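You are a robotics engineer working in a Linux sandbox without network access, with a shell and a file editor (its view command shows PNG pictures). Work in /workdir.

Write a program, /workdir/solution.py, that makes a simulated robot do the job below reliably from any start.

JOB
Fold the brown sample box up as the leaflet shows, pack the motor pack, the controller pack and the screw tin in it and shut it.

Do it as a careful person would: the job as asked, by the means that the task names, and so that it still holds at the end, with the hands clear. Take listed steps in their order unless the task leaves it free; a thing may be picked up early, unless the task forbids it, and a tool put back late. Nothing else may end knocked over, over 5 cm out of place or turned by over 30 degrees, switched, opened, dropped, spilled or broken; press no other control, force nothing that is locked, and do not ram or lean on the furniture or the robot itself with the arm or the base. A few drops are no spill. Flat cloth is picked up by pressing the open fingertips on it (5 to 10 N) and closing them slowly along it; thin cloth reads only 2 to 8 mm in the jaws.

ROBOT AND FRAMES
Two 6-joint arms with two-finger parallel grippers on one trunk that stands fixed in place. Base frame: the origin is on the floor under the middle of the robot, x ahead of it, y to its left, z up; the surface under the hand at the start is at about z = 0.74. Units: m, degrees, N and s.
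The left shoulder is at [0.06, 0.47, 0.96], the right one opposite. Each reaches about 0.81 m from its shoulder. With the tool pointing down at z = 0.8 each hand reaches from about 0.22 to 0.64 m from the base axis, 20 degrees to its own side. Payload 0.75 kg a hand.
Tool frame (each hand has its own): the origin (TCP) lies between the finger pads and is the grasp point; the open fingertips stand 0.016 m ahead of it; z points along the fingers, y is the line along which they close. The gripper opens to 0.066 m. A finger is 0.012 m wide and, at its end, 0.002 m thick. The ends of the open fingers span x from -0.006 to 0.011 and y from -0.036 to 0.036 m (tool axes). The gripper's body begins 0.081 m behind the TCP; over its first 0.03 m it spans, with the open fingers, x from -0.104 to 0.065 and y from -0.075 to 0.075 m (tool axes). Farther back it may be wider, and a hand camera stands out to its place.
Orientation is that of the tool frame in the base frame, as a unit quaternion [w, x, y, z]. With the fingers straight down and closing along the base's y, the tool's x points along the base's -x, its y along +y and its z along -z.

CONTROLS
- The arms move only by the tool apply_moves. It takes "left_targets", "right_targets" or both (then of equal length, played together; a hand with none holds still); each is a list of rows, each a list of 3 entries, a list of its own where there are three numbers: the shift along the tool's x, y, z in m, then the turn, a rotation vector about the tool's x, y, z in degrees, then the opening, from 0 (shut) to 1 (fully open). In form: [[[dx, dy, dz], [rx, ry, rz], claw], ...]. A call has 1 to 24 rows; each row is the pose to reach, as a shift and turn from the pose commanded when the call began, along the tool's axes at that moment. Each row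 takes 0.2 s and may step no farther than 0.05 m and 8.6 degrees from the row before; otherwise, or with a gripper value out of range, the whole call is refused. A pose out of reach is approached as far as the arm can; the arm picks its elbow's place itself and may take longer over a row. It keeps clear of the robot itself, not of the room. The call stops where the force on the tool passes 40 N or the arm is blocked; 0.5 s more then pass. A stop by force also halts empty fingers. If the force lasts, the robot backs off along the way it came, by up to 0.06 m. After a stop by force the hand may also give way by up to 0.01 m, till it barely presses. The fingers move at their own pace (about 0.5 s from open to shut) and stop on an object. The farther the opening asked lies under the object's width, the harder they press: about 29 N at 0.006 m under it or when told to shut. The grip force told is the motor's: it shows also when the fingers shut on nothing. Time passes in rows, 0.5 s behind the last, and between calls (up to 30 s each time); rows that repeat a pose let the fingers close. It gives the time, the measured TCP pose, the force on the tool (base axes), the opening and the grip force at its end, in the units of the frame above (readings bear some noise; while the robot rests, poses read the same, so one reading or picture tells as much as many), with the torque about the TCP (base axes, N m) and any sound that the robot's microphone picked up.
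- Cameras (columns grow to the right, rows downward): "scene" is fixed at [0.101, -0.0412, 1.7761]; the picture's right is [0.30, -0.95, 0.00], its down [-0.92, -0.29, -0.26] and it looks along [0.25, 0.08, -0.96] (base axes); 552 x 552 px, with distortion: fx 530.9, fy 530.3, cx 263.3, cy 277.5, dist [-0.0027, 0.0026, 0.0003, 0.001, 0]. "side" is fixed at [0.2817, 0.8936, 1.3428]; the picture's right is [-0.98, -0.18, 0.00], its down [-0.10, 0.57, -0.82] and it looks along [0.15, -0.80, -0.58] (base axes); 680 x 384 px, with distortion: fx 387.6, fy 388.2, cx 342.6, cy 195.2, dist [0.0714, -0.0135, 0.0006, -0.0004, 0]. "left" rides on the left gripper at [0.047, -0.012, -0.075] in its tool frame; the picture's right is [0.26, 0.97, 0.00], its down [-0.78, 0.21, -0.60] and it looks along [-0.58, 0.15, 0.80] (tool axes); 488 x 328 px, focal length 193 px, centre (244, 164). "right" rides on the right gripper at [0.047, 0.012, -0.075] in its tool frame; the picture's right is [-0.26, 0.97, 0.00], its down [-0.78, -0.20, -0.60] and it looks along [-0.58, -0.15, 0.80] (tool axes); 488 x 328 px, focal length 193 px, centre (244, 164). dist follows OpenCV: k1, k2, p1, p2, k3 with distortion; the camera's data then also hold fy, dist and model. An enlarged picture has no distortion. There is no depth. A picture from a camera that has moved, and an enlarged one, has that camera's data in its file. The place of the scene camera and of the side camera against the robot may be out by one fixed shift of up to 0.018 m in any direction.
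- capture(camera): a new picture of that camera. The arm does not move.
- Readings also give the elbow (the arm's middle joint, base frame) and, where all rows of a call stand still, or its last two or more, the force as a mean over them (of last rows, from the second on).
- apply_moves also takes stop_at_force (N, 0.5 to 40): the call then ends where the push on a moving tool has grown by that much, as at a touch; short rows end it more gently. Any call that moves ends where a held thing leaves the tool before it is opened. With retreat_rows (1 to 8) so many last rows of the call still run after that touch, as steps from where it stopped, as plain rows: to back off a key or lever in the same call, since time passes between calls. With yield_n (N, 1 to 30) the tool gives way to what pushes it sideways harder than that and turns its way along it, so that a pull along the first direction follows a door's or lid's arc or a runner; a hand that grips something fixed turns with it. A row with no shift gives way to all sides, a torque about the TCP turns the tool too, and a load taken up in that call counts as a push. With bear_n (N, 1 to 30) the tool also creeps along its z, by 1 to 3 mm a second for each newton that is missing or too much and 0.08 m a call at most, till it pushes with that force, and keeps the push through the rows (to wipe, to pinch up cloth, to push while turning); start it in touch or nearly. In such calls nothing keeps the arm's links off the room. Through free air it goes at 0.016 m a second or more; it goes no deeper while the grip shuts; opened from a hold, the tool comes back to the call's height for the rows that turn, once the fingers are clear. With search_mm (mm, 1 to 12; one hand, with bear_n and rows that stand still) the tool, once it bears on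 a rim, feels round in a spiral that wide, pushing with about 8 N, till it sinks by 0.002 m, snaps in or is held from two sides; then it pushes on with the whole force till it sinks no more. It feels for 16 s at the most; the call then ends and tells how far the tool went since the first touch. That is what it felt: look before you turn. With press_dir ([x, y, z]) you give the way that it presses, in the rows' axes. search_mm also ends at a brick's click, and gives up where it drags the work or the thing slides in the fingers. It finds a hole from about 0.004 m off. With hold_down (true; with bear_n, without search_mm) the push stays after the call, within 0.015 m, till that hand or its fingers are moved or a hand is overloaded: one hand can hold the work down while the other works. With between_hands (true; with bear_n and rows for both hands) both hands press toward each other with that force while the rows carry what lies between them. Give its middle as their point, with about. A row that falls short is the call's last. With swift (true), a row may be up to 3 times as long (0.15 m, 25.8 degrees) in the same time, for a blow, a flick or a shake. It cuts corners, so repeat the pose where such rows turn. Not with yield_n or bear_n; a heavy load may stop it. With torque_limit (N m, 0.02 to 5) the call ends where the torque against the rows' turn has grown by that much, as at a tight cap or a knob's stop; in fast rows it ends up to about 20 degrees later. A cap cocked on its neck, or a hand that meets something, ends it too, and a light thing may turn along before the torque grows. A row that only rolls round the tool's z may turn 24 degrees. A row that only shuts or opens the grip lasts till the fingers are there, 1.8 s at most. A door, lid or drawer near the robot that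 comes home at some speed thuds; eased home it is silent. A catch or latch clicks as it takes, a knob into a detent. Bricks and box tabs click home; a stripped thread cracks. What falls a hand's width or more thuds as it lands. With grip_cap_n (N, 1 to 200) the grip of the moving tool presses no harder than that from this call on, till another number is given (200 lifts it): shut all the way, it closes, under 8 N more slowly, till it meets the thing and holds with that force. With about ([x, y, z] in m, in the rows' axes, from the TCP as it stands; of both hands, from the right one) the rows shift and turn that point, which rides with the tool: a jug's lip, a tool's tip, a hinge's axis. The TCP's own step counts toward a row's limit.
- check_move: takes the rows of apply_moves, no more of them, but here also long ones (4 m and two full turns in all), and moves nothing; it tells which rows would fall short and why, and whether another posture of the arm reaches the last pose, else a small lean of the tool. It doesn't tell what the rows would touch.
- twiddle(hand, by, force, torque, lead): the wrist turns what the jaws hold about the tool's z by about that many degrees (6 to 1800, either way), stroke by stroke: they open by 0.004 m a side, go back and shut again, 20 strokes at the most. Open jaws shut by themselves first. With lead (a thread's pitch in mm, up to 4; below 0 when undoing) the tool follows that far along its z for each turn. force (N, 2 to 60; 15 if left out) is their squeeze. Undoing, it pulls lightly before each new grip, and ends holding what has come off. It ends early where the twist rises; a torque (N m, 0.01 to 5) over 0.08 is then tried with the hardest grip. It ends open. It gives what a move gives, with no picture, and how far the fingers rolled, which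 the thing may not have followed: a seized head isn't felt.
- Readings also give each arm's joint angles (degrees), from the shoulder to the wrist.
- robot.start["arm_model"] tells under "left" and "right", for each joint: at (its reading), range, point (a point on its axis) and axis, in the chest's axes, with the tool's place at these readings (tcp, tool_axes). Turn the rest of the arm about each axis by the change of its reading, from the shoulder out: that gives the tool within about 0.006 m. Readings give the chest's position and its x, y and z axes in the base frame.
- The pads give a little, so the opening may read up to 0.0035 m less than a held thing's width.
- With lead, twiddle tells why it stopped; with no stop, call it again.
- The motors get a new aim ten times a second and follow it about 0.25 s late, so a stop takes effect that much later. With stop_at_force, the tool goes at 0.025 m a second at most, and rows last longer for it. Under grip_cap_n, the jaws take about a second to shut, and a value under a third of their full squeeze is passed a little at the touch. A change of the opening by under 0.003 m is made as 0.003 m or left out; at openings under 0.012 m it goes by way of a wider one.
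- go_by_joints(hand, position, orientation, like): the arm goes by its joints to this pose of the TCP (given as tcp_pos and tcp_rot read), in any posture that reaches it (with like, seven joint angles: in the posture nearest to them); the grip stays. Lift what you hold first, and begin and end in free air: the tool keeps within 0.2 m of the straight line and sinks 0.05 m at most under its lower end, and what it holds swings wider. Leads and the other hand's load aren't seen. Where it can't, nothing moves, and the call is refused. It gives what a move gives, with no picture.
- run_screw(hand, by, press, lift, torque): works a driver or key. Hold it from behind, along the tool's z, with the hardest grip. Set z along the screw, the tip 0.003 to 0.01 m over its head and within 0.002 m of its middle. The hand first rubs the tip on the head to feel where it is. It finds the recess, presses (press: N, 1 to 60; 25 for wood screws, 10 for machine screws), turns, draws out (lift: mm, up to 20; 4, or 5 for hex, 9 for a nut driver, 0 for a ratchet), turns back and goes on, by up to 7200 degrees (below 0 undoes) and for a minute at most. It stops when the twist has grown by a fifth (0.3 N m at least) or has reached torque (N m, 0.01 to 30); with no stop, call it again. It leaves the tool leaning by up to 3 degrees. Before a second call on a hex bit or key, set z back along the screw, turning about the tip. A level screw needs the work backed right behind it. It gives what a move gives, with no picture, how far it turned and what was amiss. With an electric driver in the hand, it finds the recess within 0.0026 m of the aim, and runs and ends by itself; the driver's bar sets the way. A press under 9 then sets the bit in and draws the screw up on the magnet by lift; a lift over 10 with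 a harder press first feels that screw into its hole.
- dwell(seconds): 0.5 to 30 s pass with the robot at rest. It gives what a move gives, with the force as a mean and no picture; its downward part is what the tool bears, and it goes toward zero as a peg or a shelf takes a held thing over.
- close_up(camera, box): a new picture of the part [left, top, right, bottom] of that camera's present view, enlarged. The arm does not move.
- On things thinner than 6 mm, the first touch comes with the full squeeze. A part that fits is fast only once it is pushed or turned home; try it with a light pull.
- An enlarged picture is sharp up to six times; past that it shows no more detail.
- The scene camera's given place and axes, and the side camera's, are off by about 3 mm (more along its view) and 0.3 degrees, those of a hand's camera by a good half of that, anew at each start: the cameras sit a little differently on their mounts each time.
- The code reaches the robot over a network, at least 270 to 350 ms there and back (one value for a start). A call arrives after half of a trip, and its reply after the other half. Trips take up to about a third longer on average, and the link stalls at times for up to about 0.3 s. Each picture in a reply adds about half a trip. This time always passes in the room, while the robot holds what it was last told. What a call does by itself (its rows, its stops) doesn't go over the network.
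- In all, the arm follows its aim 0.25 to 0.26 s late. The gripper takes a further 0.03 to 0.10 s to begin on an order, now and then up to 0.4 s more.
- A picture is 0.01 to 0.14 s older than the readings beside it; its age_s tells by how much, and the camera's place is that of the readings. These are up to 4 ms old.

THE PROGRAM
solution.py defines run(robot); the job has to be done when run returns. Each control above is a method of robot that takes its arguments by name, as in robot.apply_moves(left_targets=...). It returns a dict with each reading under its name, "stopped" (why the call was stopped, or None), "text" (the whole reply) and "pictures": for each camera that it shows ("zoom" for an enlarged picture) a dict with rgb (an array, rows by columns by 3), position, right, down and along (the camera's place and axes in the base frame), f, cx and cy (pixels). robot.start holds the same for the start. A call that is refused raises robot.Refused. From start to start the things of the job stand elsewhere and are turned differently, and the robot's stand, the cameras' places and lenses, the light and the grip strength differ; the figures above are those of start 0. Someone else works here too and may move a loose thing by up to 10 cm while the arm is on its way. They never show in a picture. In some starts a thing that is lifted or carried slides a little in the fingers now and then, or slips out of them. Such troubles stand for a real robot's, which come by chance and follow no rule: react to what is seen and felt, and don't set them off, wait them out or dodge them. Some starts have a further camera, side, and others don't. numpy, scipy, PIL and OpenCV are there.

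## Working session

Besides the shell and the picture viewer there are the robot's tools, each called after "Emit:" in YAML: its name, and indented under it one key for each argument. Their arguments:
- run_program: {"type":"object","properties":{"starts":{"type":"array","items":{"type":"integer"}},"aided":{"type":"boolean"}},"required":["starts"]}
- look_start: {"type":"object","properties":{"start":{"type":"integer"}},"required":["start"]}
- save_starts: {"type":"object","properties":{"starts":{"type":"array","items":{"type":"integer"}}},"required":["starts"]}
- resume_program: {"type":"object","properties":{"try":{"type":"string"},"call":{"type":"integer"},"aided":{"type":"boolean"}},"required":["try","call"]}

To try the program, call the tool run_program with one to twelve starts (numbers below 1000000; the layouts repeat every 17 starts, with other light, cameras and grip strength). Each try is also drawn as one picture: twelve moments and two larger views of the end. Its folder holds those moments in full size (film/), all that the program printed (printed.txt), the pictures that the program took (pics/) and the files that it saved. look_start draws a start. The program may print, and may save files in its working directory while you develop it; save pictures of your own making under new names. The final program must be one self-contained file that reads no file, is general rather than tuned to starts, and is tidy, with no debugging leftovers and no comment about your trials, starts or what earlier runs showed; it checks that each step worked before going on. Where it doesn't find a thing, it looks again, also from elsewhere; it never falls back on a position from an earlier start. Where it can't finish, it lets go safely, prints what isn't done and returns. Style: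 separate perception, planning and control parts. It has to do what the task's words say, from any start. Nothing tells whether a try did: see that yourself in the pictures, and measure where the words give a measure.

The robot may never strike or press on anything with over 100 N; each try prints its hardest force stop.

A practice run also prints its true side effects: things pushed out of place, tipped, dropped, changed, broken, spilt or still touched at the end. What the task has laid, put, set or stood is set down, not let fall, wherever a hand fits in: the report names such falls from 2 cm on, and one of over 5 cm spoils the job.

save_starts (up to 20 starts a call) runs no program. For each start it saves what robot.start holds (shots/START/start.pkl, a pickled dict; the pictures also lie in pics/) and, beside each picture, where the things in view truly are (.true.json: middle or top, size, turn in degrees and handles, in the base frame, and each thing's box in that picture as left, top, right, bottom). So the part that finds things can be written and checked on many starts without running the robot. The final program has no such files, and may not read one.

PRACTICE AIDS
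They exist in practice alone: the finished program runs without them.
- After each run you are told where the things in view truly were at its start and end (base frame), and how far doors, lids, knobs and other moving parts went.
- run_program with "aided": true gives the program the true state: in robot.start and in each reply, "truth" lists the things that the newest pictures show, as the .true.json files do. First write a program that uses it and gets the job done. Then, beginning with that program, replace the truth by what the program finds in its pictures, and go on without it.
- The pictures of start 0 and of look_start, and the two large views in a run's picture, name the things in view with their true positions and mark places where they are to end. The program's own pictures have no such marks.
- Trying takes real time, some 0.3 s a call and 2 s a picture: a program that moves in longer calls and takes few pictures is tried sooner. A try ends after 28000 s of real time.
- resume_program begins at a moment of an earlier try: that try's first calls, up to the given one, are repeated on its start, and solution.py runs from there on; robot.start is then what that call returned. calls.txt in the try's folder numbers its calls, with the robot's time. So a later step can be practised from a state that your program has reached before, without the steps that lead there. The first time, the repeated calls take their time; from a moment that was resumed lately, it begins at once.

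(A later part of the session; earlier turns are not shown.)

View /workdir/v/m.png

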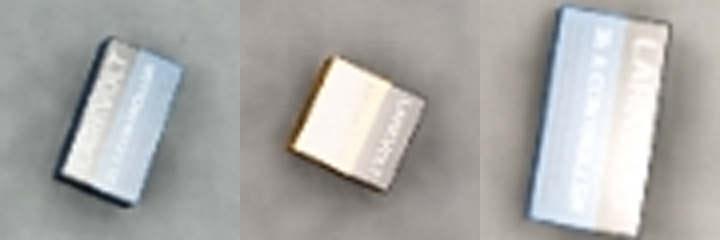

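```bash
cd /workdir; ls; wc -l src/*; cat src/0_common* src/1_arm*
```

```text
build.py
dev
pics
runs
shots
solution.py
src
start0
tools_truth.py
v
   210 src/0_common.py
   122 src/1_arm.py
   614 src/2_perception.py
   447 src/3_paths.py
   303 src/4_planner.py
   330 src/5_control.py
   514 src/6_job.py
  2540 total
"""Folds the flat sample box up, packs the three things into it and shuts it.

The file has five parts: geometry, perception, planning, control and the job.
Lengths are in metres, angles in degrees and forces in newtons, unless a name
or a comment says otherwise.
"""
import re
from collections import namedtuple
from copy import copy
from itertools import product

import cv2
import numpy as np
from scipy.spatial import cKDTree
from scipy.spatial.transform import Rotation

# =============================================================================
# Geometry
# =============================================================================

MM = 0.001
TABLE = 0.74
UP = np.array([0.0, 0.0, 1.0])
HANDS = ("left", "right")


class Trouble(Exception):
    """A step cannot be done, or did not work."""


def vec(*values):
    return np.array(values, float)


def unit(v):
    return v / np.maximum(np.linalg.norm(v, axis=-1, keepdims=True), 1e-12)


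def dot(a, b):
    return (a * b).sum(-1)


def sin(angle):
    return np.sin(np.radians(angle))


def cos(angle):
    return np.cos(np.radians(angle))


def atan(y, x):
    return np.degrees(np.arctan2(y, x))


def wrap(angle, period=360):
    return (angle + period / 2) % period - period / 2


def axis_turn(axis, angle):
    """Rotation matrices about a coordinate axis; the angle may be an array."""
    i, j = (axis + 1) % 3, (axis + 2) % 3
    turn = np.zeros(np.shape(angle) + (3, 3))
    turn[..., axis, axis] = 1
    turn[..., i, i] = turn[..., j, j] = cos(angle)
    turn[..., j, i] = sin(angle)
    turn[..., i, j] = -sin(angle)
    return turn


def rot_x(angle):
    return axis_turn(0, angle)


def rot_y(angle):
    return axis_turn(1, angle)


def rot_z(angle):
    return axis_turn(2, angle)


def from_rotvec(rotvec):
    return Rotation.from_rotvec(np.radians(rotvec)).as_matrix()


def to_rotvec(matrix):
    return np.degrees(Rotation.from_matrix(matrix).as_rotvec())


def apply(matrices, vectors):
    return (matrices @ np.asarray(vectors)[..., None])[..., 0]


class Place(namedtuple("Place", "x y yaw")):
    """Where a thing lies on the table. Its own frame has z = 0 on the table."""

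    @property
    def origin(self):
        return vec(self.x, self.y, TABLE)

    @property
    def turn(self):
        return rot_z(self.yaw)

    def to_base(self, points):
        return np.asarray(points, float) @ self.turn.T + self.origin

    def to_own(self, points):
        return (np.asarray(points, float) - self.origin) @ self.turn

    def toward(self, other, share):
        return Place(*(vec(*self) + share * (vec(*other) - vec(*self))))

    def distance(self, other, arm=0.15):
        """How far a point `arm` away from the middle is moved, at the most."""
        turned = np.radians(abs(wrap(self.yaw - other.yaw)))
        return np.hypot(self.x - other.x, self.y - other.y) + arm * turned


# The box's frame has its origin under the middle of the base, y toward the lid
# and x toward the side that is far from the robot. Each panel hangs on its
# parent by a crease through `hinge`, from which it extends toward the azimuth
# `out`. Outlines are those of the flat blank; a fold angle of 0 is flat.
CARD = 0.003
Panel = namedtuple("Panel", "parent hinge out outline")


def blank_panels():
    def panel(parent, hinge, out, outline):
        outline = np.array(outline) / 1000
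        hull = cv2.convexHull(outline.astype(np.float32), returnPoints=False)[:, 0]
        return Panel(parent, vec(*hinge, 1000 * CARD / 2) / 1000, out, outline[hull])

    def across(*half):
        return list(half) + [(-x, y) for x, y in half]

    panels = {
        "base": panel(None, (0, 0), 0, across((91.5, -76.5), (91.5, 76.5))),
        "front wall": panel("base", (0, -76.5), -90, across((93, -76.5), (93, -126))),
        "wall top": panel("front wall", (0, -126), -90, across((89, -126), (89, -133))),
        "inner wall": panel("wall top", (0, -133), -90, across((89, -133), (86.3, -179))),
        "back wall": panel("base", (0, 76.5), 90, across((91, 76.5), (91, 125.7))),
        "lid": panel("back wall", (0, 125.7), 90, across((88, 125.7), (88, 268.4))),
        "flap": panel("lid", (0, 268.4), 90, across((82, 268.4), (71, 309))),
    }
    for side, sign, out in (("far", 1, 0), ("near", -1, 180)):
        for name, parent, hinge, way, outline in (
            ("side", "base", (91.5, 0), out,
             [(91.5, -73.5), (140.8, -73.5), (140.8, 73.5), (91.5, 73.5)]),
            ("front ear", side + " side", (116, -73.5), -90,
             [(94.3, -73.5), (94.3, -133), (129, -133), (139, -113.2), (139, -73.5)]),
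            ("back ear", side + " side", (116, 73.5), 90,
             [(94.3, 73.5), (139, 73.5), (139, 109.5), (129, 129), (94.3, 129)]),
            ("wing", "lid", (88.5, 197), out,
             [(88, 131.6), (103, 139), (111, 148), (120, 161), (128, 176.5), (128, 246), (88, 262)]),
            ("tab", "inner wall", (50, -179), -90,
             [(33, -179), (35, -182.3), (66, -182.3), (68, -179)]),
        ):
            panels[f"{side} {name}"] = panel(parent, (sign * hinge[0], hinge[1]), way,
                                             [(sign * x, y) for x, y in outline])
    return panels


PANELS = blank_panels()
SIDES = {"far": 1, "near": -1}


def crease_axis(panel):
    return vec(sin(panel.out), -cos(panel.out), 0)


def panel_frames(place, angles):
    """For each panel, the turn and shift that take flat points to the base frame."""
    frames = {}
    for name, panel in PANELS.items():
        turn, shift = frames[panel.parent] if panel.parent else (place.turn, place.origin)
        if angles.get(name):
            fold = from_rotvec(crease_axis(panel) * angles[name])
            turn, shift = turn @ fold, shift + turn @ (panel.hinge - fold @ panel.hinge)
        frames[name] = turn, shift
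    return frames


def box_corners(place, angles):
    """The corners of all panels, in the base frame."""
    return np.vstack([np.c_[PANELS[name].outline, np.full(len(PANELS[name].outline), CARD / 2)]
                      @ turn.T + shift for name, (turn, shift) in panel_frames(place, angles).items()])


# Length (along the thing's own x), width, height, and the turn after which it looks the same.
Item = namedtuple("Item", "length width height period")
ITEMS = {
    "motor pack": Item(0.052, 0.052, 0.022, 90),
    "controller pack": Item(0.072, 0.038, 0.020, 180),
    "screw tin": Item(0.042, 0.042, 0.020, 15),
}


def item_outline(name):
    item = ITEMS[name]
    if name == "screw tin":
        around = np.arange(0, 360, 22.5)
        return np.c_[cos(around), sin(around)] * item.width / 2
    return np.array([(1, 1), (-1, 1), (-1, -1), (1, -1)]) * vec(item.length, item.width) / 2


def item_radius(name):
    return np.linalg.norm(item_outline(name), axis=1).max()


# Tool frame: fingers straight down, closing along the base's y.
DOWN = np.diag([-1.0, 1.0, -1.0])
FULL = 0.066
TIP = vec(0.002, 0, 0.016)
# The robot's stand overhangs the table's near edge: its front, underside and top.
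STAND_FRONT, STAND_UNDER, STAND_TOP = 0.187, 0.795, 0.86


class Linkage:
    """Closed-form kinematics of one arm. Joint angles count alike for both arms."""

    MOVING = [0, 1, 3, 4, 5, 6]
    TOOL = np.array([[0.0, 0, 1], [0, 1, 0], [-1, 0, 0]])
    LEAST_BEND = 6

    def __init__(self, start, hand):
        model = start["arm_model"][hand]
        points = np.array(model["point"]) + start["chest position"]
        self.signs = vec(-1, 1, 1, -1, 1, -1) if hand == "left" else np.ones(6)
        self.limits = np.array(model["range"])[self.MOVING]
        self.limits[4, 0] = self.LEAST_BEND
        self.shoulder = points[1]
        upper = points[3] - points[1]
        self.upper = np.linalg.norm(upper)
        self.fore = np.linalg.norm(points[5] - points[3])
        self.hand = np.linalg.norm(vec(*model["tcp"]) + start["chest position"] - points[5])
        out = rot_z(self.from_readings(model["at"])[0])[:, 0]
        self.crook = atan(upper @ out, upper[2]) - model["at"][1]

    def from_readings(self, readings):
        return np.array(readings)[self.MOVING] * self.signs

    def to_readings(self, joints):
        return [float(a) for a in np.insert(joints * self.signs, 2, 0)]

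    def chain(self, joints):
        """TCP, tool axes, and a point on each joint's axis with that axis."""
        swing, lift, bend, roll, pitch, spin = np.moveaxis(joints, -1, 0)
        plane = rot_z(swing)
        elbow = self.shoulder + self.upper * (plane @ rot_y(lift + self.crook))[..., 2]
        fore = plane @ rot_y(lift + bend - 90)
        wrist = elbow + self.fore * fore[..., 0]
        bent = fore @ rot_x(roll) @ rot_y(pitch)
        shoulder = np.broadcast_to(self.shoulder, elbow.shape)
        points = np.stack([shoulder, shoulder, elbow, wrist, wrist, wrist], -2)
        axes = np.stack([plane[..., 2], plane[..., 1], plane[..., 1],
                         fore[..., 0], bent[..., 1], bent[..., 0]], -2)
        return wrist + self.hand * bent[..., 0], bent @ rot_x(spin) @ self.TOOL, points, axes

    def pose(self, joints):
        return self.chain(joints)[:2]

    def solve(self, position, turn):
        """Joint angles for tool poses, and how many degrees the tightest joint has to spare."""
        reach = position - self.hand * turn[..., 2] - self.shoulder
        out, up = np.hypot(reach[..., 0], reach[..., 1]), reach[..., 2]
        fold = (out**2 + up**2 - self.upper**2 - self.fore**2) / (2 * self.upper * self.fore)
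        elbow = np.degrees(np.arccos(np.clip(fold, -1, 1)))
        swing = atan(reach[..., 1], reach[..., 0])
        lift = atan(out, up) - atan(self.fore * sin(elbow), self.upper + self.fore * cos(elbow))
        wrist = np.swapaxes(rot_z(swing) @ rot_y(lift + elbow - 90), -1, -2) @ turn @ self.TOOL.T
        joints = np.stack([swing, lift - self.crook, elbow + self.crook,
                           atan(wrist[..., 1, 0], -wrist[..., 2, 0]),
                           np.degrees(np.arccos(np.clip(wrist[..., 0, 0], -1, 1))),
                           atan(wrist[..., 0, 1], wrist[..., 0, 2])], -1)
        spare = np.minimum(joints - self.limits[:, 0], self.limits[:, 1] - joints).min(-1)
        return joints, np.minimum(spare, (1 - fold) * 180 - 4)

    def weight_torques(self, joints):
        """Rough torques (N m) that the arm's own weight puts on its joints."""
        tcp, turn, points, axes = self.chain(joints)
        shoulder, elbow, wrist = points[..., 1, :], points[..., 2, :], points[..., 4, :]
        torques = np.zeros(np.shape(joints))
        for mass, middle, last in ((1.2, (shoulder + elbow) / 2, 1), (1.0, (elbow + wrist) / 2, 2),
                                   (0.4, wrist, 3), (0.9, tcp - 0.12 * turn[..., 2], 5)):
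            about = dot(np.cross(middle[..., None, :] - points, -9.8 * mass * UP), axes)
            torques[..., :last + 1] += about[..., :last + 1]
        return torques


class Misalignment:
    """How an arm and its camera truly stand against what the motors read.

    The 18 terms, in units of their usual size, are an offset and a sag under
    weight for each joint, and the shift and turn of the camera on its mount.
    """

    OFFSET = 2.0
    SAG = np.degrees([0, 0.002, 0.002, 0.006, 0.006, 0])
    MOUNT = vec(0.0015, 0.0015, 0.0015, 0.0035, 0.0035, 0.0035)

    def __init__(self, linkage):
        self.linkage = linkage
        self.terms = np.zeros(18)

    def bend(self, joints):
        sag = self.SAG * self.linkage.weight_torques(joints)
        return self.terms[:6] * self.OFFSET + self.terms[6:12] * sag

    def true_joints(self, motor_joints):
        return motor_joints + self.bend(motor_joints)

    def motor_joints(self, true_joints):
        return true_joints - self.bend(true_joints - self.bend(true_joints))

    def camera_error(self, joints, camera_position):
        """The shift and turn (radians) from the camera's read place to its true one."""
        read_tcp, read_turn = self.linkage.pose(joints)
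        tcp, turn = self.linkage.pose(self.true_joints(joints))
        mount = self.terms[12:] * self.MOUNT
        error = turn @ Rotation.from_rotvec(mount[3:]).as_matrix() @ read_turn.T
        position = tcp + turn @ ((camera_position - read_tcp) @ read_turn + mount[:3])
        return np.r_[position - camera_position, Rotation.from_matrix(error).as_rotvec()]

    def camera_jacobian(self, joints, camera_position):
        _, turn, points, axes = self.linkage.chain(self.true_joints(joints))
        by_joint = np.radians(np.vstack([np.cross(axes, camera_position - points).T, axes.T]))
        return np.hstack([by_joint * self.OFFSET,
                          by_joint * self.SAG * self.linkage.weight_torques(joints),
                          np.kron(np.eye(2), turn) * self.MOUNT])
```

```bash
cd /workdir; cat src/3_paths*
```

```text
# =============================================================================
# Planning: the hands' paths, each in the frame of the thing that is handled
# =============================================================================

# A point of a path. `push` is the force that the tool's point `at` is to put on
# the work; the soft arm is sent beyond the point by as much as that takes.
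Way = namedtuple("Way", "position turn claw push at")


def way(point, turn, claw, push=(0, 0, 0), at=TIP):
    """The way that brings the tool's point `at` to `point`."""
    return Way(vec(*point) - turn @ at, turn, claw, vec(*push), at)


def fingertip(side, gap):
    return TIP + vec(0, side * gap / 2, 0)


def raised(point, height, **changes):
    return point._replace(position=point.position + height * UP, push=np.zeros(3), **changes)


def placed(place, ways):
    return [Way(place.to_base(w.position), place.turn @ w.turn, w.claw, place.turn @ w.push, w.at)
            for w in ways]


def gripper_points(position, turn, claw):
    """Points on the hand's surface, the fingers first."""
    fingers = [(0.002 + side_x * (0.006 + 0.15 * back), side_y * (claw / 2 + 0.003 + 0.36 * back), 0.016 - back)
               for back in (0, 0.015, 0.035, 0.065) for side_x in (1, -1) for side_y in (1, -1)]
    body = [(x, side * y, z) for side in (1, -1) for x, y, z in (
        (0.022, 0.075, -0.081), (-0.022, 0.075, -0.081), (0.022, 0.075, -0.111), (-0.022, 0.075, -0.111),
        (-0.06, 0.025, -0.081), (-0.104, 0.025, -0.081), (-0.125, 0.025, -0.125), (-0.125, 0.025, -0.16),
        (0.065, 0.03, -0.075), (0.075, 0.03, -0.12), (0.045, 0.04, -0.2), (-0.045, 0.04, -0.2))]
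    return position + np.array(fingers + body) @ turn.T


def thinned(points, cell):
    return points[np.unique(np.round(points / cell), axis=0, return_index=True)[1]]


class Path:
    """One way to do a piece of work: a hand, and the legs of its path by name."""

    def __init__(self, hand, **legs):
        self.hand, self.legs = hand, legs
        ways = [w for leg in legs.values() for w in leg]
        self.first = ways[0]
        keys = [ways[0]]
        for w in ways[1:]:
            turned = np.trace(keys[-1].turn.T @ w.turn) < 1 + 2 * cos(20)
            if turned or np.linalg.norm(w.position - keys[-1].position) > 0.025 or w is ways[-1]:
                keys.append(w)
        self.positions = np.array([w.position for w in keys])
        self.turns = np.array([w.turn for w in keys])
        self.swept = thinned(np.vstack([gripper_points(*w[:3]) for w in ways]), 0.02)


def toward_work(hand):
    """The rough azimuth from a shoulder to the box."""
    return -50 if hand == "left" else 50


def leaning(hand, tilt):
    """Tilts the fingers away from the shoulder, which lets the arm reach farther."""
    return from_rotvec(rot_z(toward_work(hand)) @ vec(0, -tilt, 0))


# -------------------------------------------- panels that lie on the table

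def springs_back_to(angle):
    """Where a crease comes to rest after it was bent this far."""
    return max(0.0, 0.555 * angle - 4.7)


class Astride(Path):
    """The open hand astride a crease.

    The inner fingertip holds the blank down at `foot`, measured outward from the
    crease; the outer one works the panel round as the hand shuts and rolls.
    """

    def __init__(self, hand, flip, name, along, length, roll):
        self.flip, self.name, self.length, self.roll = flip, name, length, roll
        panel = PANELS[name]
        self.frame = rot_z(panel.out)
        self.hinge = panel.hinge * (1, 1, 0) + self.frame @ vec(0, along, 0)
        self.first_inset = min(FULL - length - 0.0055, 0.018)
        super().__init__(hand, reach=[self.way(-self.first_inset, -2, FULL, lift=0.07),
                                      self.way(-self.first_inset, -3, FULL),
                                      self.way(-0.026, roll / 2, 0.055),
                                      self.way(-0.026, roll, 0.05), self.way(-0.026, roll, 0.01)])

    def way(self, foot, roll, gap, claw=None, press=0, pull=0, lift=0):
        point = self.hinge + self.frame @ vec(foot, 0, CARD + lift + 0.002 * max(0, sin(roll)))
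        turn = self.frame @ rot_y(-roll) @ DOWN @ rot_z(90 * self.flip)
        return way(point, turn, gap if claw is None else claw, self.frame @ vec(-pull, 0, -press),
                   fingertip(-self.flip, gap))

    def to_edge(self, inset, angle):
        """From the inner fingertip to the panel's edge: outward and upward."""
        return inset + self.length * cos(angle), self.length * sin(angle) - CARD

    def lift_arc(self, inset):
        """(roll, gap, angle) while the outer fingertip carries the panel's edge."""
        arc = []
        for angle in np.r_[np.arange(0.3, 4, 0.8), np.arange(4.5, 10, 1.4), np.arange(11, 90, 2.8)]:
            out, up = self.to_edge(inset, angle)
            if atan(up, out) > self.roll or angle - atan(up, out) > 24:
                break
            arc.append((atan(up, out), np.hypot(out, up) - 0.001, angle))
        return arc

    def turn_arc(self, inset, start):
        """The same for a raised panel, whose edge lies higher up on the finger."""
        arc, height = [], self.to_edge(inset, start)[1]
        for angle in np.arange(start, 130, 4.0):
            out, up = self.to_edge(inset, angle)
            gap = np.sqrt(max(out**2 + up**2 - height**2, 1e-4))
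            roll = atan(up, out) - atan(height, gap)
            if arc and (roll > self.roll or angle - roll > 58):
                break
            arc.append((roll, gap, angle))
        return arc

    def gap_for(self, inset, angle, roll):
        """The opening at which the outer finger holds the panel at an angle."""
        foot = vec(-inset, CARD / 2 + 0.002 * sin(roll))
        across, down = vec(cos(roll), sin(roll)), vec(sin(roll), -cos(roll))
        outside = vec(sin(angle), -cos(angle))
        edge = self.length * vec(cos(angle), sin(angle)) + CARD / 2 * outside
        if angle - roll < 90 and (edge - foot) @ down < 0:
            return (edge - foot) @ across
        return (CARD / 2 - outside @ foot) / (outside @ across)

    def overfold_arc(self, inset, start, roll, gap, goal):
        """(roll, gap) on to beyond the upright, in steps that the gripper can make, and the end angle."""
        most, first_roll, arc = self.roll + 1, roll, []
        end = min(goal, 90 + most + np.degrees(np.arcsin((inset * cos(most) - CARD / 2) / self.length)))
        for angle in np.arange(start, min(125, goal - 4), 0.5):
            wanted = np.clip(angle - 62, first_roll, most)
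            narrower = self.gap_for(inset, angle, wanted)
            if gap - narrower >= 0.0032:
                gap = narrower
            elif wanted - roll < 4:
                continue
            roll = wanted
            arc.append((roll, gap))
        roll = min(most, max(first_roll, end - 62))
        last = self.gap_for(inset, end, roll)
        return arc + [(roll, (gap + last) / 2), (roll, last)], end


def astride_paths(hand, name, along, length, roll):
    return [Astride(hand, flip, name, along, length, roll) for flip in (1, -1)]


def drag_paths():
    """Both fingertips press on the base, so that the flat blank slides along."""
    def path(hand, tilt, spin):
        turn = rot_z(toward_work(hand)) @ rot_y(-tilt) @ DOWN @ rot_z(spin)
        touch = way((0, 0.03, CARD + 0.006 * sin(tilt)), turn, FULL)
        return Path(hand, hover=[raised(touch, 0.015)], grip=[touch],
                    hold=[touch._replace(push=vec(0, 0, -6))],
                    leave=[touch, raised(touch, 0.008), raised(touch, 0.07)])
    return [path(*choice) for choice in product(HANDS, (0, 20), (0, 180))]


def hold_paths(hand, y):
    """Both fingertips hold the blank down."""
    def path(spin):
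        touch = way((0, y, 0.006), leaning(hand, 20) @ rot_z(toward_work(hand)) @ DOWN @ rot_z(spin), 0.045)
        return Path(hand, hover=[raised(touch, 0.012)], hold=[touch, touch._replace(push=vec(0, 0, -16))],
                    leave=[touch, raised(touch, 0.01), raised(touch, 0.1)])
    return [path(spin) for spin in (0, 180)]


# ------------------------------------------------------ panels that stand

def side_grip_path(hand, sign, y, tilt, spin, press):
    """Pinches a raised side wall from above."""
    turn = rot_x(-tilt if hand == "left" else tilt) @ DOWN @ rot_z(spin)

    def at(z, claw, out=0, down=0):
        return way((sign * (0.0915 + out), y, z), turn, claw, (0, 0, -down))

    return Path(hand, hover=[at(0.066, 0.045, 0.007)],
                grip=[at(0.017, 0.045, 0.007), at(0.017, 0.012, 0.001), at(0.017, 0.012)],
                shut=[at(0.017, 0)], hold=[at(0.017, 0, down=press)],
                leave=[at(0.017, 0)] + [at(0.017, 0.03, 0.005)] * 3 + [at(0.09, 0.03, 0.005)])


def carry_paths(side):
    return [side_grip_path(hand, SIDES[side], 0, tilt, spin, 0)
            for tilt, hand, spin in product((0, 25), HANDS, (90, -90))]


def ear_paths(hand, sign_x, sign_y):
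    """The fingers fork over an ear and turn it in, far enough to outlast its spring."""
    hinge = vec(sign_x * 0.0915, sign_y * 0.0735, 0)

    def path(tilt, spin):
        def at(angle, z=0.014, claw=0.009, out=0):
            swing = rot_z(sign_x * sign_y * angle)
            return way(hinge + swing @ vec(sign_x * (out - 0.003), sign_y * 0.036, z),
                       leaning(hand, tilt) @ swing @ DOWN @ rot_z(spin), claw)

        return Path(hand, hover=[at(0, 0.066, 0.045, 0.011)],
                    turn=[at(0, claw=0.045, out=0.011), at(0, claw=0.022, out=0.007), at(0)]
                    + [at(angle) for angle in np.linspace(0, 150, 25)],
                    leave=[at(angle) for angle in np.linspace(150, 85, 11)]
                    + [at(80, claw=0.02)] * 2 + [at(80, 0.07, 0.02)])
    return [path(*choice) for choice in product((0, 8, 15), (90, -90))]


def tuck_paths(sign):
    """One finger stays outside the side wall; the other sweeps the back ear flat against it."""
    def path(tilt, spin):
        turn = leaning("left", tilt) @ DOWN @ rot_z(spin)

        def at(inner, y, outer=2.5, z=14, claw=None):
            return way(MM * vec(sign * (91.5 + (outer + inner) / 2), 73.5 + y, z), turn,
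                       MM * (outer - inner if claw is None else claw))

        arc = [at(-33 * sin(a) - 2, 33 * cos(a) + 10 * sin(a)**0.5 * (a < 150), np.interp(a, (130, 160), (12, 2.5)))
               for a in np.arange(70, 166, 8.0)]
        return Path("left", hover=[at(-26, 36, 22, 64)],
                    sweep=[at(-26, 36, 22), at(-32, 30, 14)] + arc + [at(-6, -32, claw=0)] * 4,
                    leave=[at(-20, -28, 4), at(-32, -8, 5), at(-34, 16, 6), at(-34, 20, 14), at(-34, 20, 14, 68)])
    return [path(*choice) for choice in product((0, 8, 15), (90, -90))]


# ----------------------------------------------------------- the front wall
# Points here are in mm, with y counted from the front wall's crease.

def front_wall_point(wall, up):
    """A point on the outside of the front wall."""
    return vec(0, 1.5) + up * vec(-cos(wall), sin(wall)) - 1.5 * vec(sin(wall), cos(wall))


def inner_wall_point(wall, rolled, along=36):
    """A point on the inner wall's outside, once that has rolled so far over the front wall."""
    def direction(angle):
        return vec(-cos(angle), sin(angle))

    top = vec(0, 1.5) + 49.5 * direction(wall) + 7 * direction(wall + min(rolled / 4, 22))
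    return top + along * direction(wall + rolled) - 1.5 * vec(sin(wall + rolled), cos(wall + rolled))


def roll_paths():
    """One fingertip raises the front wall and rolls the inner wall over it and down.

    The other finger goes round the far corner meanwhile and then backs the front wall.
    """
    def path(spin):
        side = 1 if spin == 0 else -1

        def at(point, tilt, swing=0, gap=0, claw=None, push=(0, 0, 0)):
            turn = rot_x(tilt) @ rot_z(swing) @ DOWN @ rot_z(spin)
            low_corner = -np.sign(turn[2, 0]) * 0.005 * np.clip(swing / 20, 0, 1)
            return way(MM * (vec(*point) - (0, 76.5, 0)), turn, MM * (gap if claw is None else claw), push,
                       fingertip(side, MM * gap) + (low_corner, 0, 0))

        def between(point, other, push):
            x, y, z = vec(*point) - other
            return at(point, atan(z, y), atan(-x, np.hypot(y, z)), min(66, np.linalg.norm((x, y, z))), push=push)

        def on_inner(wall, rolled, along=36):
            return vec(64, *inner_wall_point(wall, rolled, along))

        def beside(rolled, x, back, below, push, wall=89):
            point = on_inner(wall, rolled)
            return between(point, vec(x, point[1] - back, point[2] - below), push)

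        return Path(
            "right", hover=[at((0, -115, 14), 45)],
            lift=[at((0, y, z), 45) for y, z in ((-113, 2.5), (-99, 2.5), (-94, 20), (-85, 36), (-64, 62), (-38, 82))]
            + [at((25, -12, 90), 45, 20, 20), at(on_inner(88, 30, 38), 45, 50, 60)],
            over=[beside(45, 116, 24, 27, (0, 1, -1)), beside(60, 116, 24, 29, (0, 1, -2)),
                  beside(75, 116, 24, 29, (0, 1, -2))] + [beside(88, x, 24, 29, (0, 1, -2)) for x in (114, 108, 102, 96, 91)],
            down=[beside(100, 91, 24, 28, (-1, 0, -3)), beside(112, 91, 24, 27, (-1, 0, -3)),
                  beside(130, 91, 21, 21, (-1, 0, -3), 88), beside(147, 91, 18, 16, (-1, -1, -3), 86)],
            round=[between(on_inner(86, 147), vec(*other), (0, -2, -3))
                   for other in ((99, 8, 10), (101, -4, 9), (99, -14, 9), (85, -16, 9), (64, -14, 12))]
            + [between(on_inner(88, 152), vec(64, *front_wall_point(88, 16)), (0, 0, -2))],
            pinch=[at((64, 25, 16), 5, 0, 28), at((64, 22, 12), -5, 0, 26), at((64, 17, 10), -1, 0, 20, 14),
                   at((64, 12, 9), 2, 0, 14, 6), at((64, 8.5, 9), 1, 0, 10, 0)],
            shut=[at((64, 3.5, 9), 1)], leave=[at((64, 3.5, 9), 1, claw=26)] * 3 + [at((64, 3.5, 90), 1, claw=26)])
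    return [path(0)]


def seat_paths():
    """The shut fingers press the double wall's top down, which drives the tabs into their slots."""
    def path(spin):
        touch = way((-0.06, -0.073, 0.056), rot_x(-28) @ rot_y(-22) @ DOWN @ rot_z(spin), 0)
        return Path("left", hover=[raised(touch, 0.02)], touch=[raised(touch, 0.005)],
                    press=[touch._replace(push=vec(0, 0, -10))], force=[touch._replace(push=vec(0, 0, -18))],
                    leave=[touch, raised(touch, 0.012), raised(touch, 0.05)])
    return [path(spin) for spin in (90, 0)]


def top_press_paths():
    """Both fingertips bear on the top of the double wall."""
    def path(spin):
        touch = way((0, -0.073, 0.056), rot_x(35) @ DOWN @ rot_z(spin), FULL)
        return Path("right", hover=[raised(touch, 0.012)], hold=[touch, touch._replace(push=vec(0, 0, -14))],
                    leave=[touch, raised(touch, 0.01), raised(touch, 0.05)])
    return [path(spin) for spin in (90, -90)]


# ------------------------------------------------------------------ the lid
# Points here are (y, z) in mm; `off` is the distance from the panel's middle plane, outward.

def along_panel(start, slope, along, off):
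    return start + along * vec(cos(slope), sin(slope)) + off * vec(sin(slope), -cos(slope))


def on_back(back, along, off):
    return along_panel(vec(76.5, 1.5), back, along, off)


def on_lid(back, lid, along, off):
    return along_panel(on_back(back, 49.2, 0), back + lid, along, off)


def on_flap(back, lid, flap, along, off):
    return along_panel(on_lid(back, lid, 142.7, 0), back + lid + flap, along, off)


def front_grip_paths():
    def path(tilt, spin):
        def at(z, claw, down=0):
            return way((0.03, -0.0735, z), rot_y(-tilt) @ DOWN @ rot_z(spin), claw, (0, 0, -down))

        return Path("right", hover=[at(0.07, 0.03)], grip=[at(0.02, 0.03), at(0.02, 0.018)], shut=[at(0.02, 0)],
                    hold=[at(0.02, 0, 6)], leave=[at(0.02, 0)] + [at(0.02, 0.03)] * 3 + [at(0.1, 0.03)])
    return [path(*choice) for choice in product((0, 12), (0, 180))]


def raise_paths(flap=45):
    """Takes the lid by its flap and breaks its two creases in, so that it stays ajar."""
    def path(top, tilt, spin):
        def at(back, lid, bend, claw=0, along=14, off=0):
            return way(MM * vec(-40, *on_flap(back, lid, bend, along, off)),
                       rot_x(back + lid + bend - 90) @ rot_y(-tilt) @ DOWN @ rot_z(spin), claw)

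        keys = np.array([(0, 0, flap), (3, 30, flap - 15), (5, 64, flap - 20), (top - 12, 12, flap - 20),
                         (0.55 * top - 4, 28, flap - 10)])
        swing = [at(*angles) for a, b, count in zip(keys, keys[1:], (6, 7, 12, 8))
                 for angles in np.linspace(a, b, count)[1:]]
        return Path("left", hover=[at(*keys[0], 0.024, 70, -3)],
                    grip=[at(*keys[0], 0.024, off=-3)] + [at(*keys[0], 0.012)] * 2, shut=[at(*keys[0])],
                    swing=swing, leave=[at(*keys[-1], 0.02)] * 3 + [at(*keys[-1], 0.02, 70)])
    return [path(*choice) for choice in product((97, 87, 77), (0, 15), (0, 180))]


def lid_push_paths(back=18, lid=19):
    """One fingertip pushes the lid over while the other keeps the back wall upright."""
    def path(tilt, spin):
        def astride(first, second, push):
            y, z = second - first
            gap = MM * min(np.hypot(y, z), 66)
            return way(MM * vec(0, *first), rot_x(atan(z, y)) @ rot_y(-tilt) @ DOWN @ rot_z(spin), gap, push,
                       fingertip(-1 if spin == 0 else 1, gap))

        def one(wall, angle, along, off, slope=66, push=0):
            point = on_lid(wall, angle, along, off)
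            return astride(point, point + 40 * vec(cos(slope), -sin(slope)), (0, -push, 0))

        def both(angle, along, push=4, down=2):
            return astride(on_lid(90, angle, along, 2.5), on_back(90, 38, 2.5), (0, -push, -down))

        hover = one(back, lid, 140, 30)
        return Path(
            "left", hover=[hover._replace(position=hover.position + (0, 0.06, 0)), hover],
            up=[one(back, lid, 118, 14), one(back + 8, lid + 3, 118, 2.5), one(40, 24, 118, 2.5),
                one(55, 28, 110, 2.5, push=0.5)],
            wall=[one(70, 28, 70, 2.5, push=1), one(82, 28, 40, 2.5, push=2), both(35, 28, down=1)],
            wings=[both(40, 30), both(46, 36), both(52, 44), both(60, 50), both(69, 52)],
            slack=[both(69, 52, 0.3)], meet=[both(69, 52, 1.5)], bend=[both(70, 52, 5)],
            enter=[both(77, 52, 5, 3)], lower=[both(82, 52, 2, 5)], home=[both(88, 52, 1)],
            leave=[one(90, 70, 52, 25, 35)])
    return [path(*choice) for choice in product((0, 15, 30), (0, 180))]


def flap_push_paths(flap=45):
    """The shut fingers back the tray, then guide the flap in behind the front wall."""
    def path(tilt, spin):
        def at(point, slope=48, push=(0, 0, 0)):
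            return way(MM * vec(0, *point), rot_x(slope) @ rot_y(-tilt) @ DOWN @ rot_z(spin), 0, push)

        def at_flap(lid, bend, push=0, off=3):
            return at(on_flap(90, lid, bend, 24, off), push=push * vec(0, -cos(lid + bend), -sin(lid + bend)))

        return Path(
            "right", hover=[at((-100, 45))], stop=[at((-80, 32))],
            over=[at((-120, 45)), at((-135, 100)), at((-105, 132)), at_flap(67, flap, off=16)],
            meet=[at_flap(68, flap), at_flap(69, 60, 1), at_flap(69, 75, 2)],
            bend=[at_flap(69, 90, 4), at_flap(70, 106, 5.5)], enter=[at_flap(74, 105, 5.5), at_flap(77, 102, 5)],
            lower=[at((-80, 66))], top=[at((-80, 100), 30), at(on_lid(90, 78, 128, 14), 25)],
            home=[at(on_lid(90, 84, 128, 3), 25, (0, 0, -2)), at(on_lid(90, 90, 128, 3), 25, (0, 0, -3))],
            leave=[at(on_lid(90, 90, 128, 6), 25), at(on_lid(90, 90, 128, 50), 25)])
    return [path(*choice) for choice in product((0, 15), (0, 180))]


# ---------------------------------------------------------------- the things
# These paths are in a frame under the thing's middle, turned so that the fingers close along y.

SLOTS = {"motor pack": (-0.036, 0.026), "controller pack": (0.042, 0.012), "screw tin": (-0.03, -0.03)}


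def grasp_path(hand, tilt, claw=FULL):
    height = 0.005 + 0.007 * abs(sin(tilt))
    touch = way((np.tan(np.radians(tilt)) * (0.011 - height), 0, height), rot_y(-tilt) @ DOWN, claw)
    return Path(hand, hover=[raised(touch, 0.06)], grip=[touch])


def nudge_path(hand, tilt, height):
    """Presses on a thing's top, so that it slides along."""
    touch = way((0, 0, height + 0.006 * abs(sin(tilt))), rot_y(-tilt) @ DOWN, 0.016)
    return Path(hand, hover=[raised(touch, 0.03)], grip=[touch], hold=[touch._replace(push=vec(0, 0, -5))],
                leave=[touch, raised(touch, 0.008), raised(touch, 0.05)])


def slot_paths(name):
    def path(tilt, spin):
        touch = way((*SLOTS[name], 0.01), rot_z(spin) @ rot_y(-tilt) @ DOWN, 0.06)
        return Path("right", lower=[raised(touch, 0.06), touch])
    return [path(*choice) for choice in product((0, 10, -10), (90, -90))]


def calibration_views(hand, blank, shift):
    """Hand poses, unlike each other and like those of the work, from which the blank shows."""
    if hand == "left":
        views = [(0.35, 0.15, 0.15, 0, 0, -70), (0.34, 0.08, 0.12, -15, 15, 0), (0.37, 0.05, 0.13, -10, 0, 90),
                 (0.36, -0.04, 0.12, -40, 10, 70), (0.34, -0.08, 0.12, -45, 20, 0), (0.37, -0.08, 0.14, -30, 0, -80)]
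    else:
        views = [(0.37, 0.05, 0.14, 40, 0, 80), (0.35, 0.08, 0.12, 50, 20, 0), (0.37, 0.04, 0.12, 45, 10, -80),
                 (0.37, -0.05, 0.13, 30, 0, -60), (0.34, -0.05, 0.13, 35, 15, 0), (0.35, -0.12, 0.16, 15, 0, 70),
                 (0.4, -0.22, 0.22, 0, 0, 0)]
    x_shift = np.clip(blank.x - 0.38, 0, 0.08)
    return [Way(vec(x + x_shift, y + blank.y * (hand == "left"), z + shift),
                rot_x(about_x) @ rot_y(about_y) @ DOWN @ rot_z(spin), FULL, np.zeros(3), TIP)
            for x, y, z, about_x, about_y, spin in views]
```

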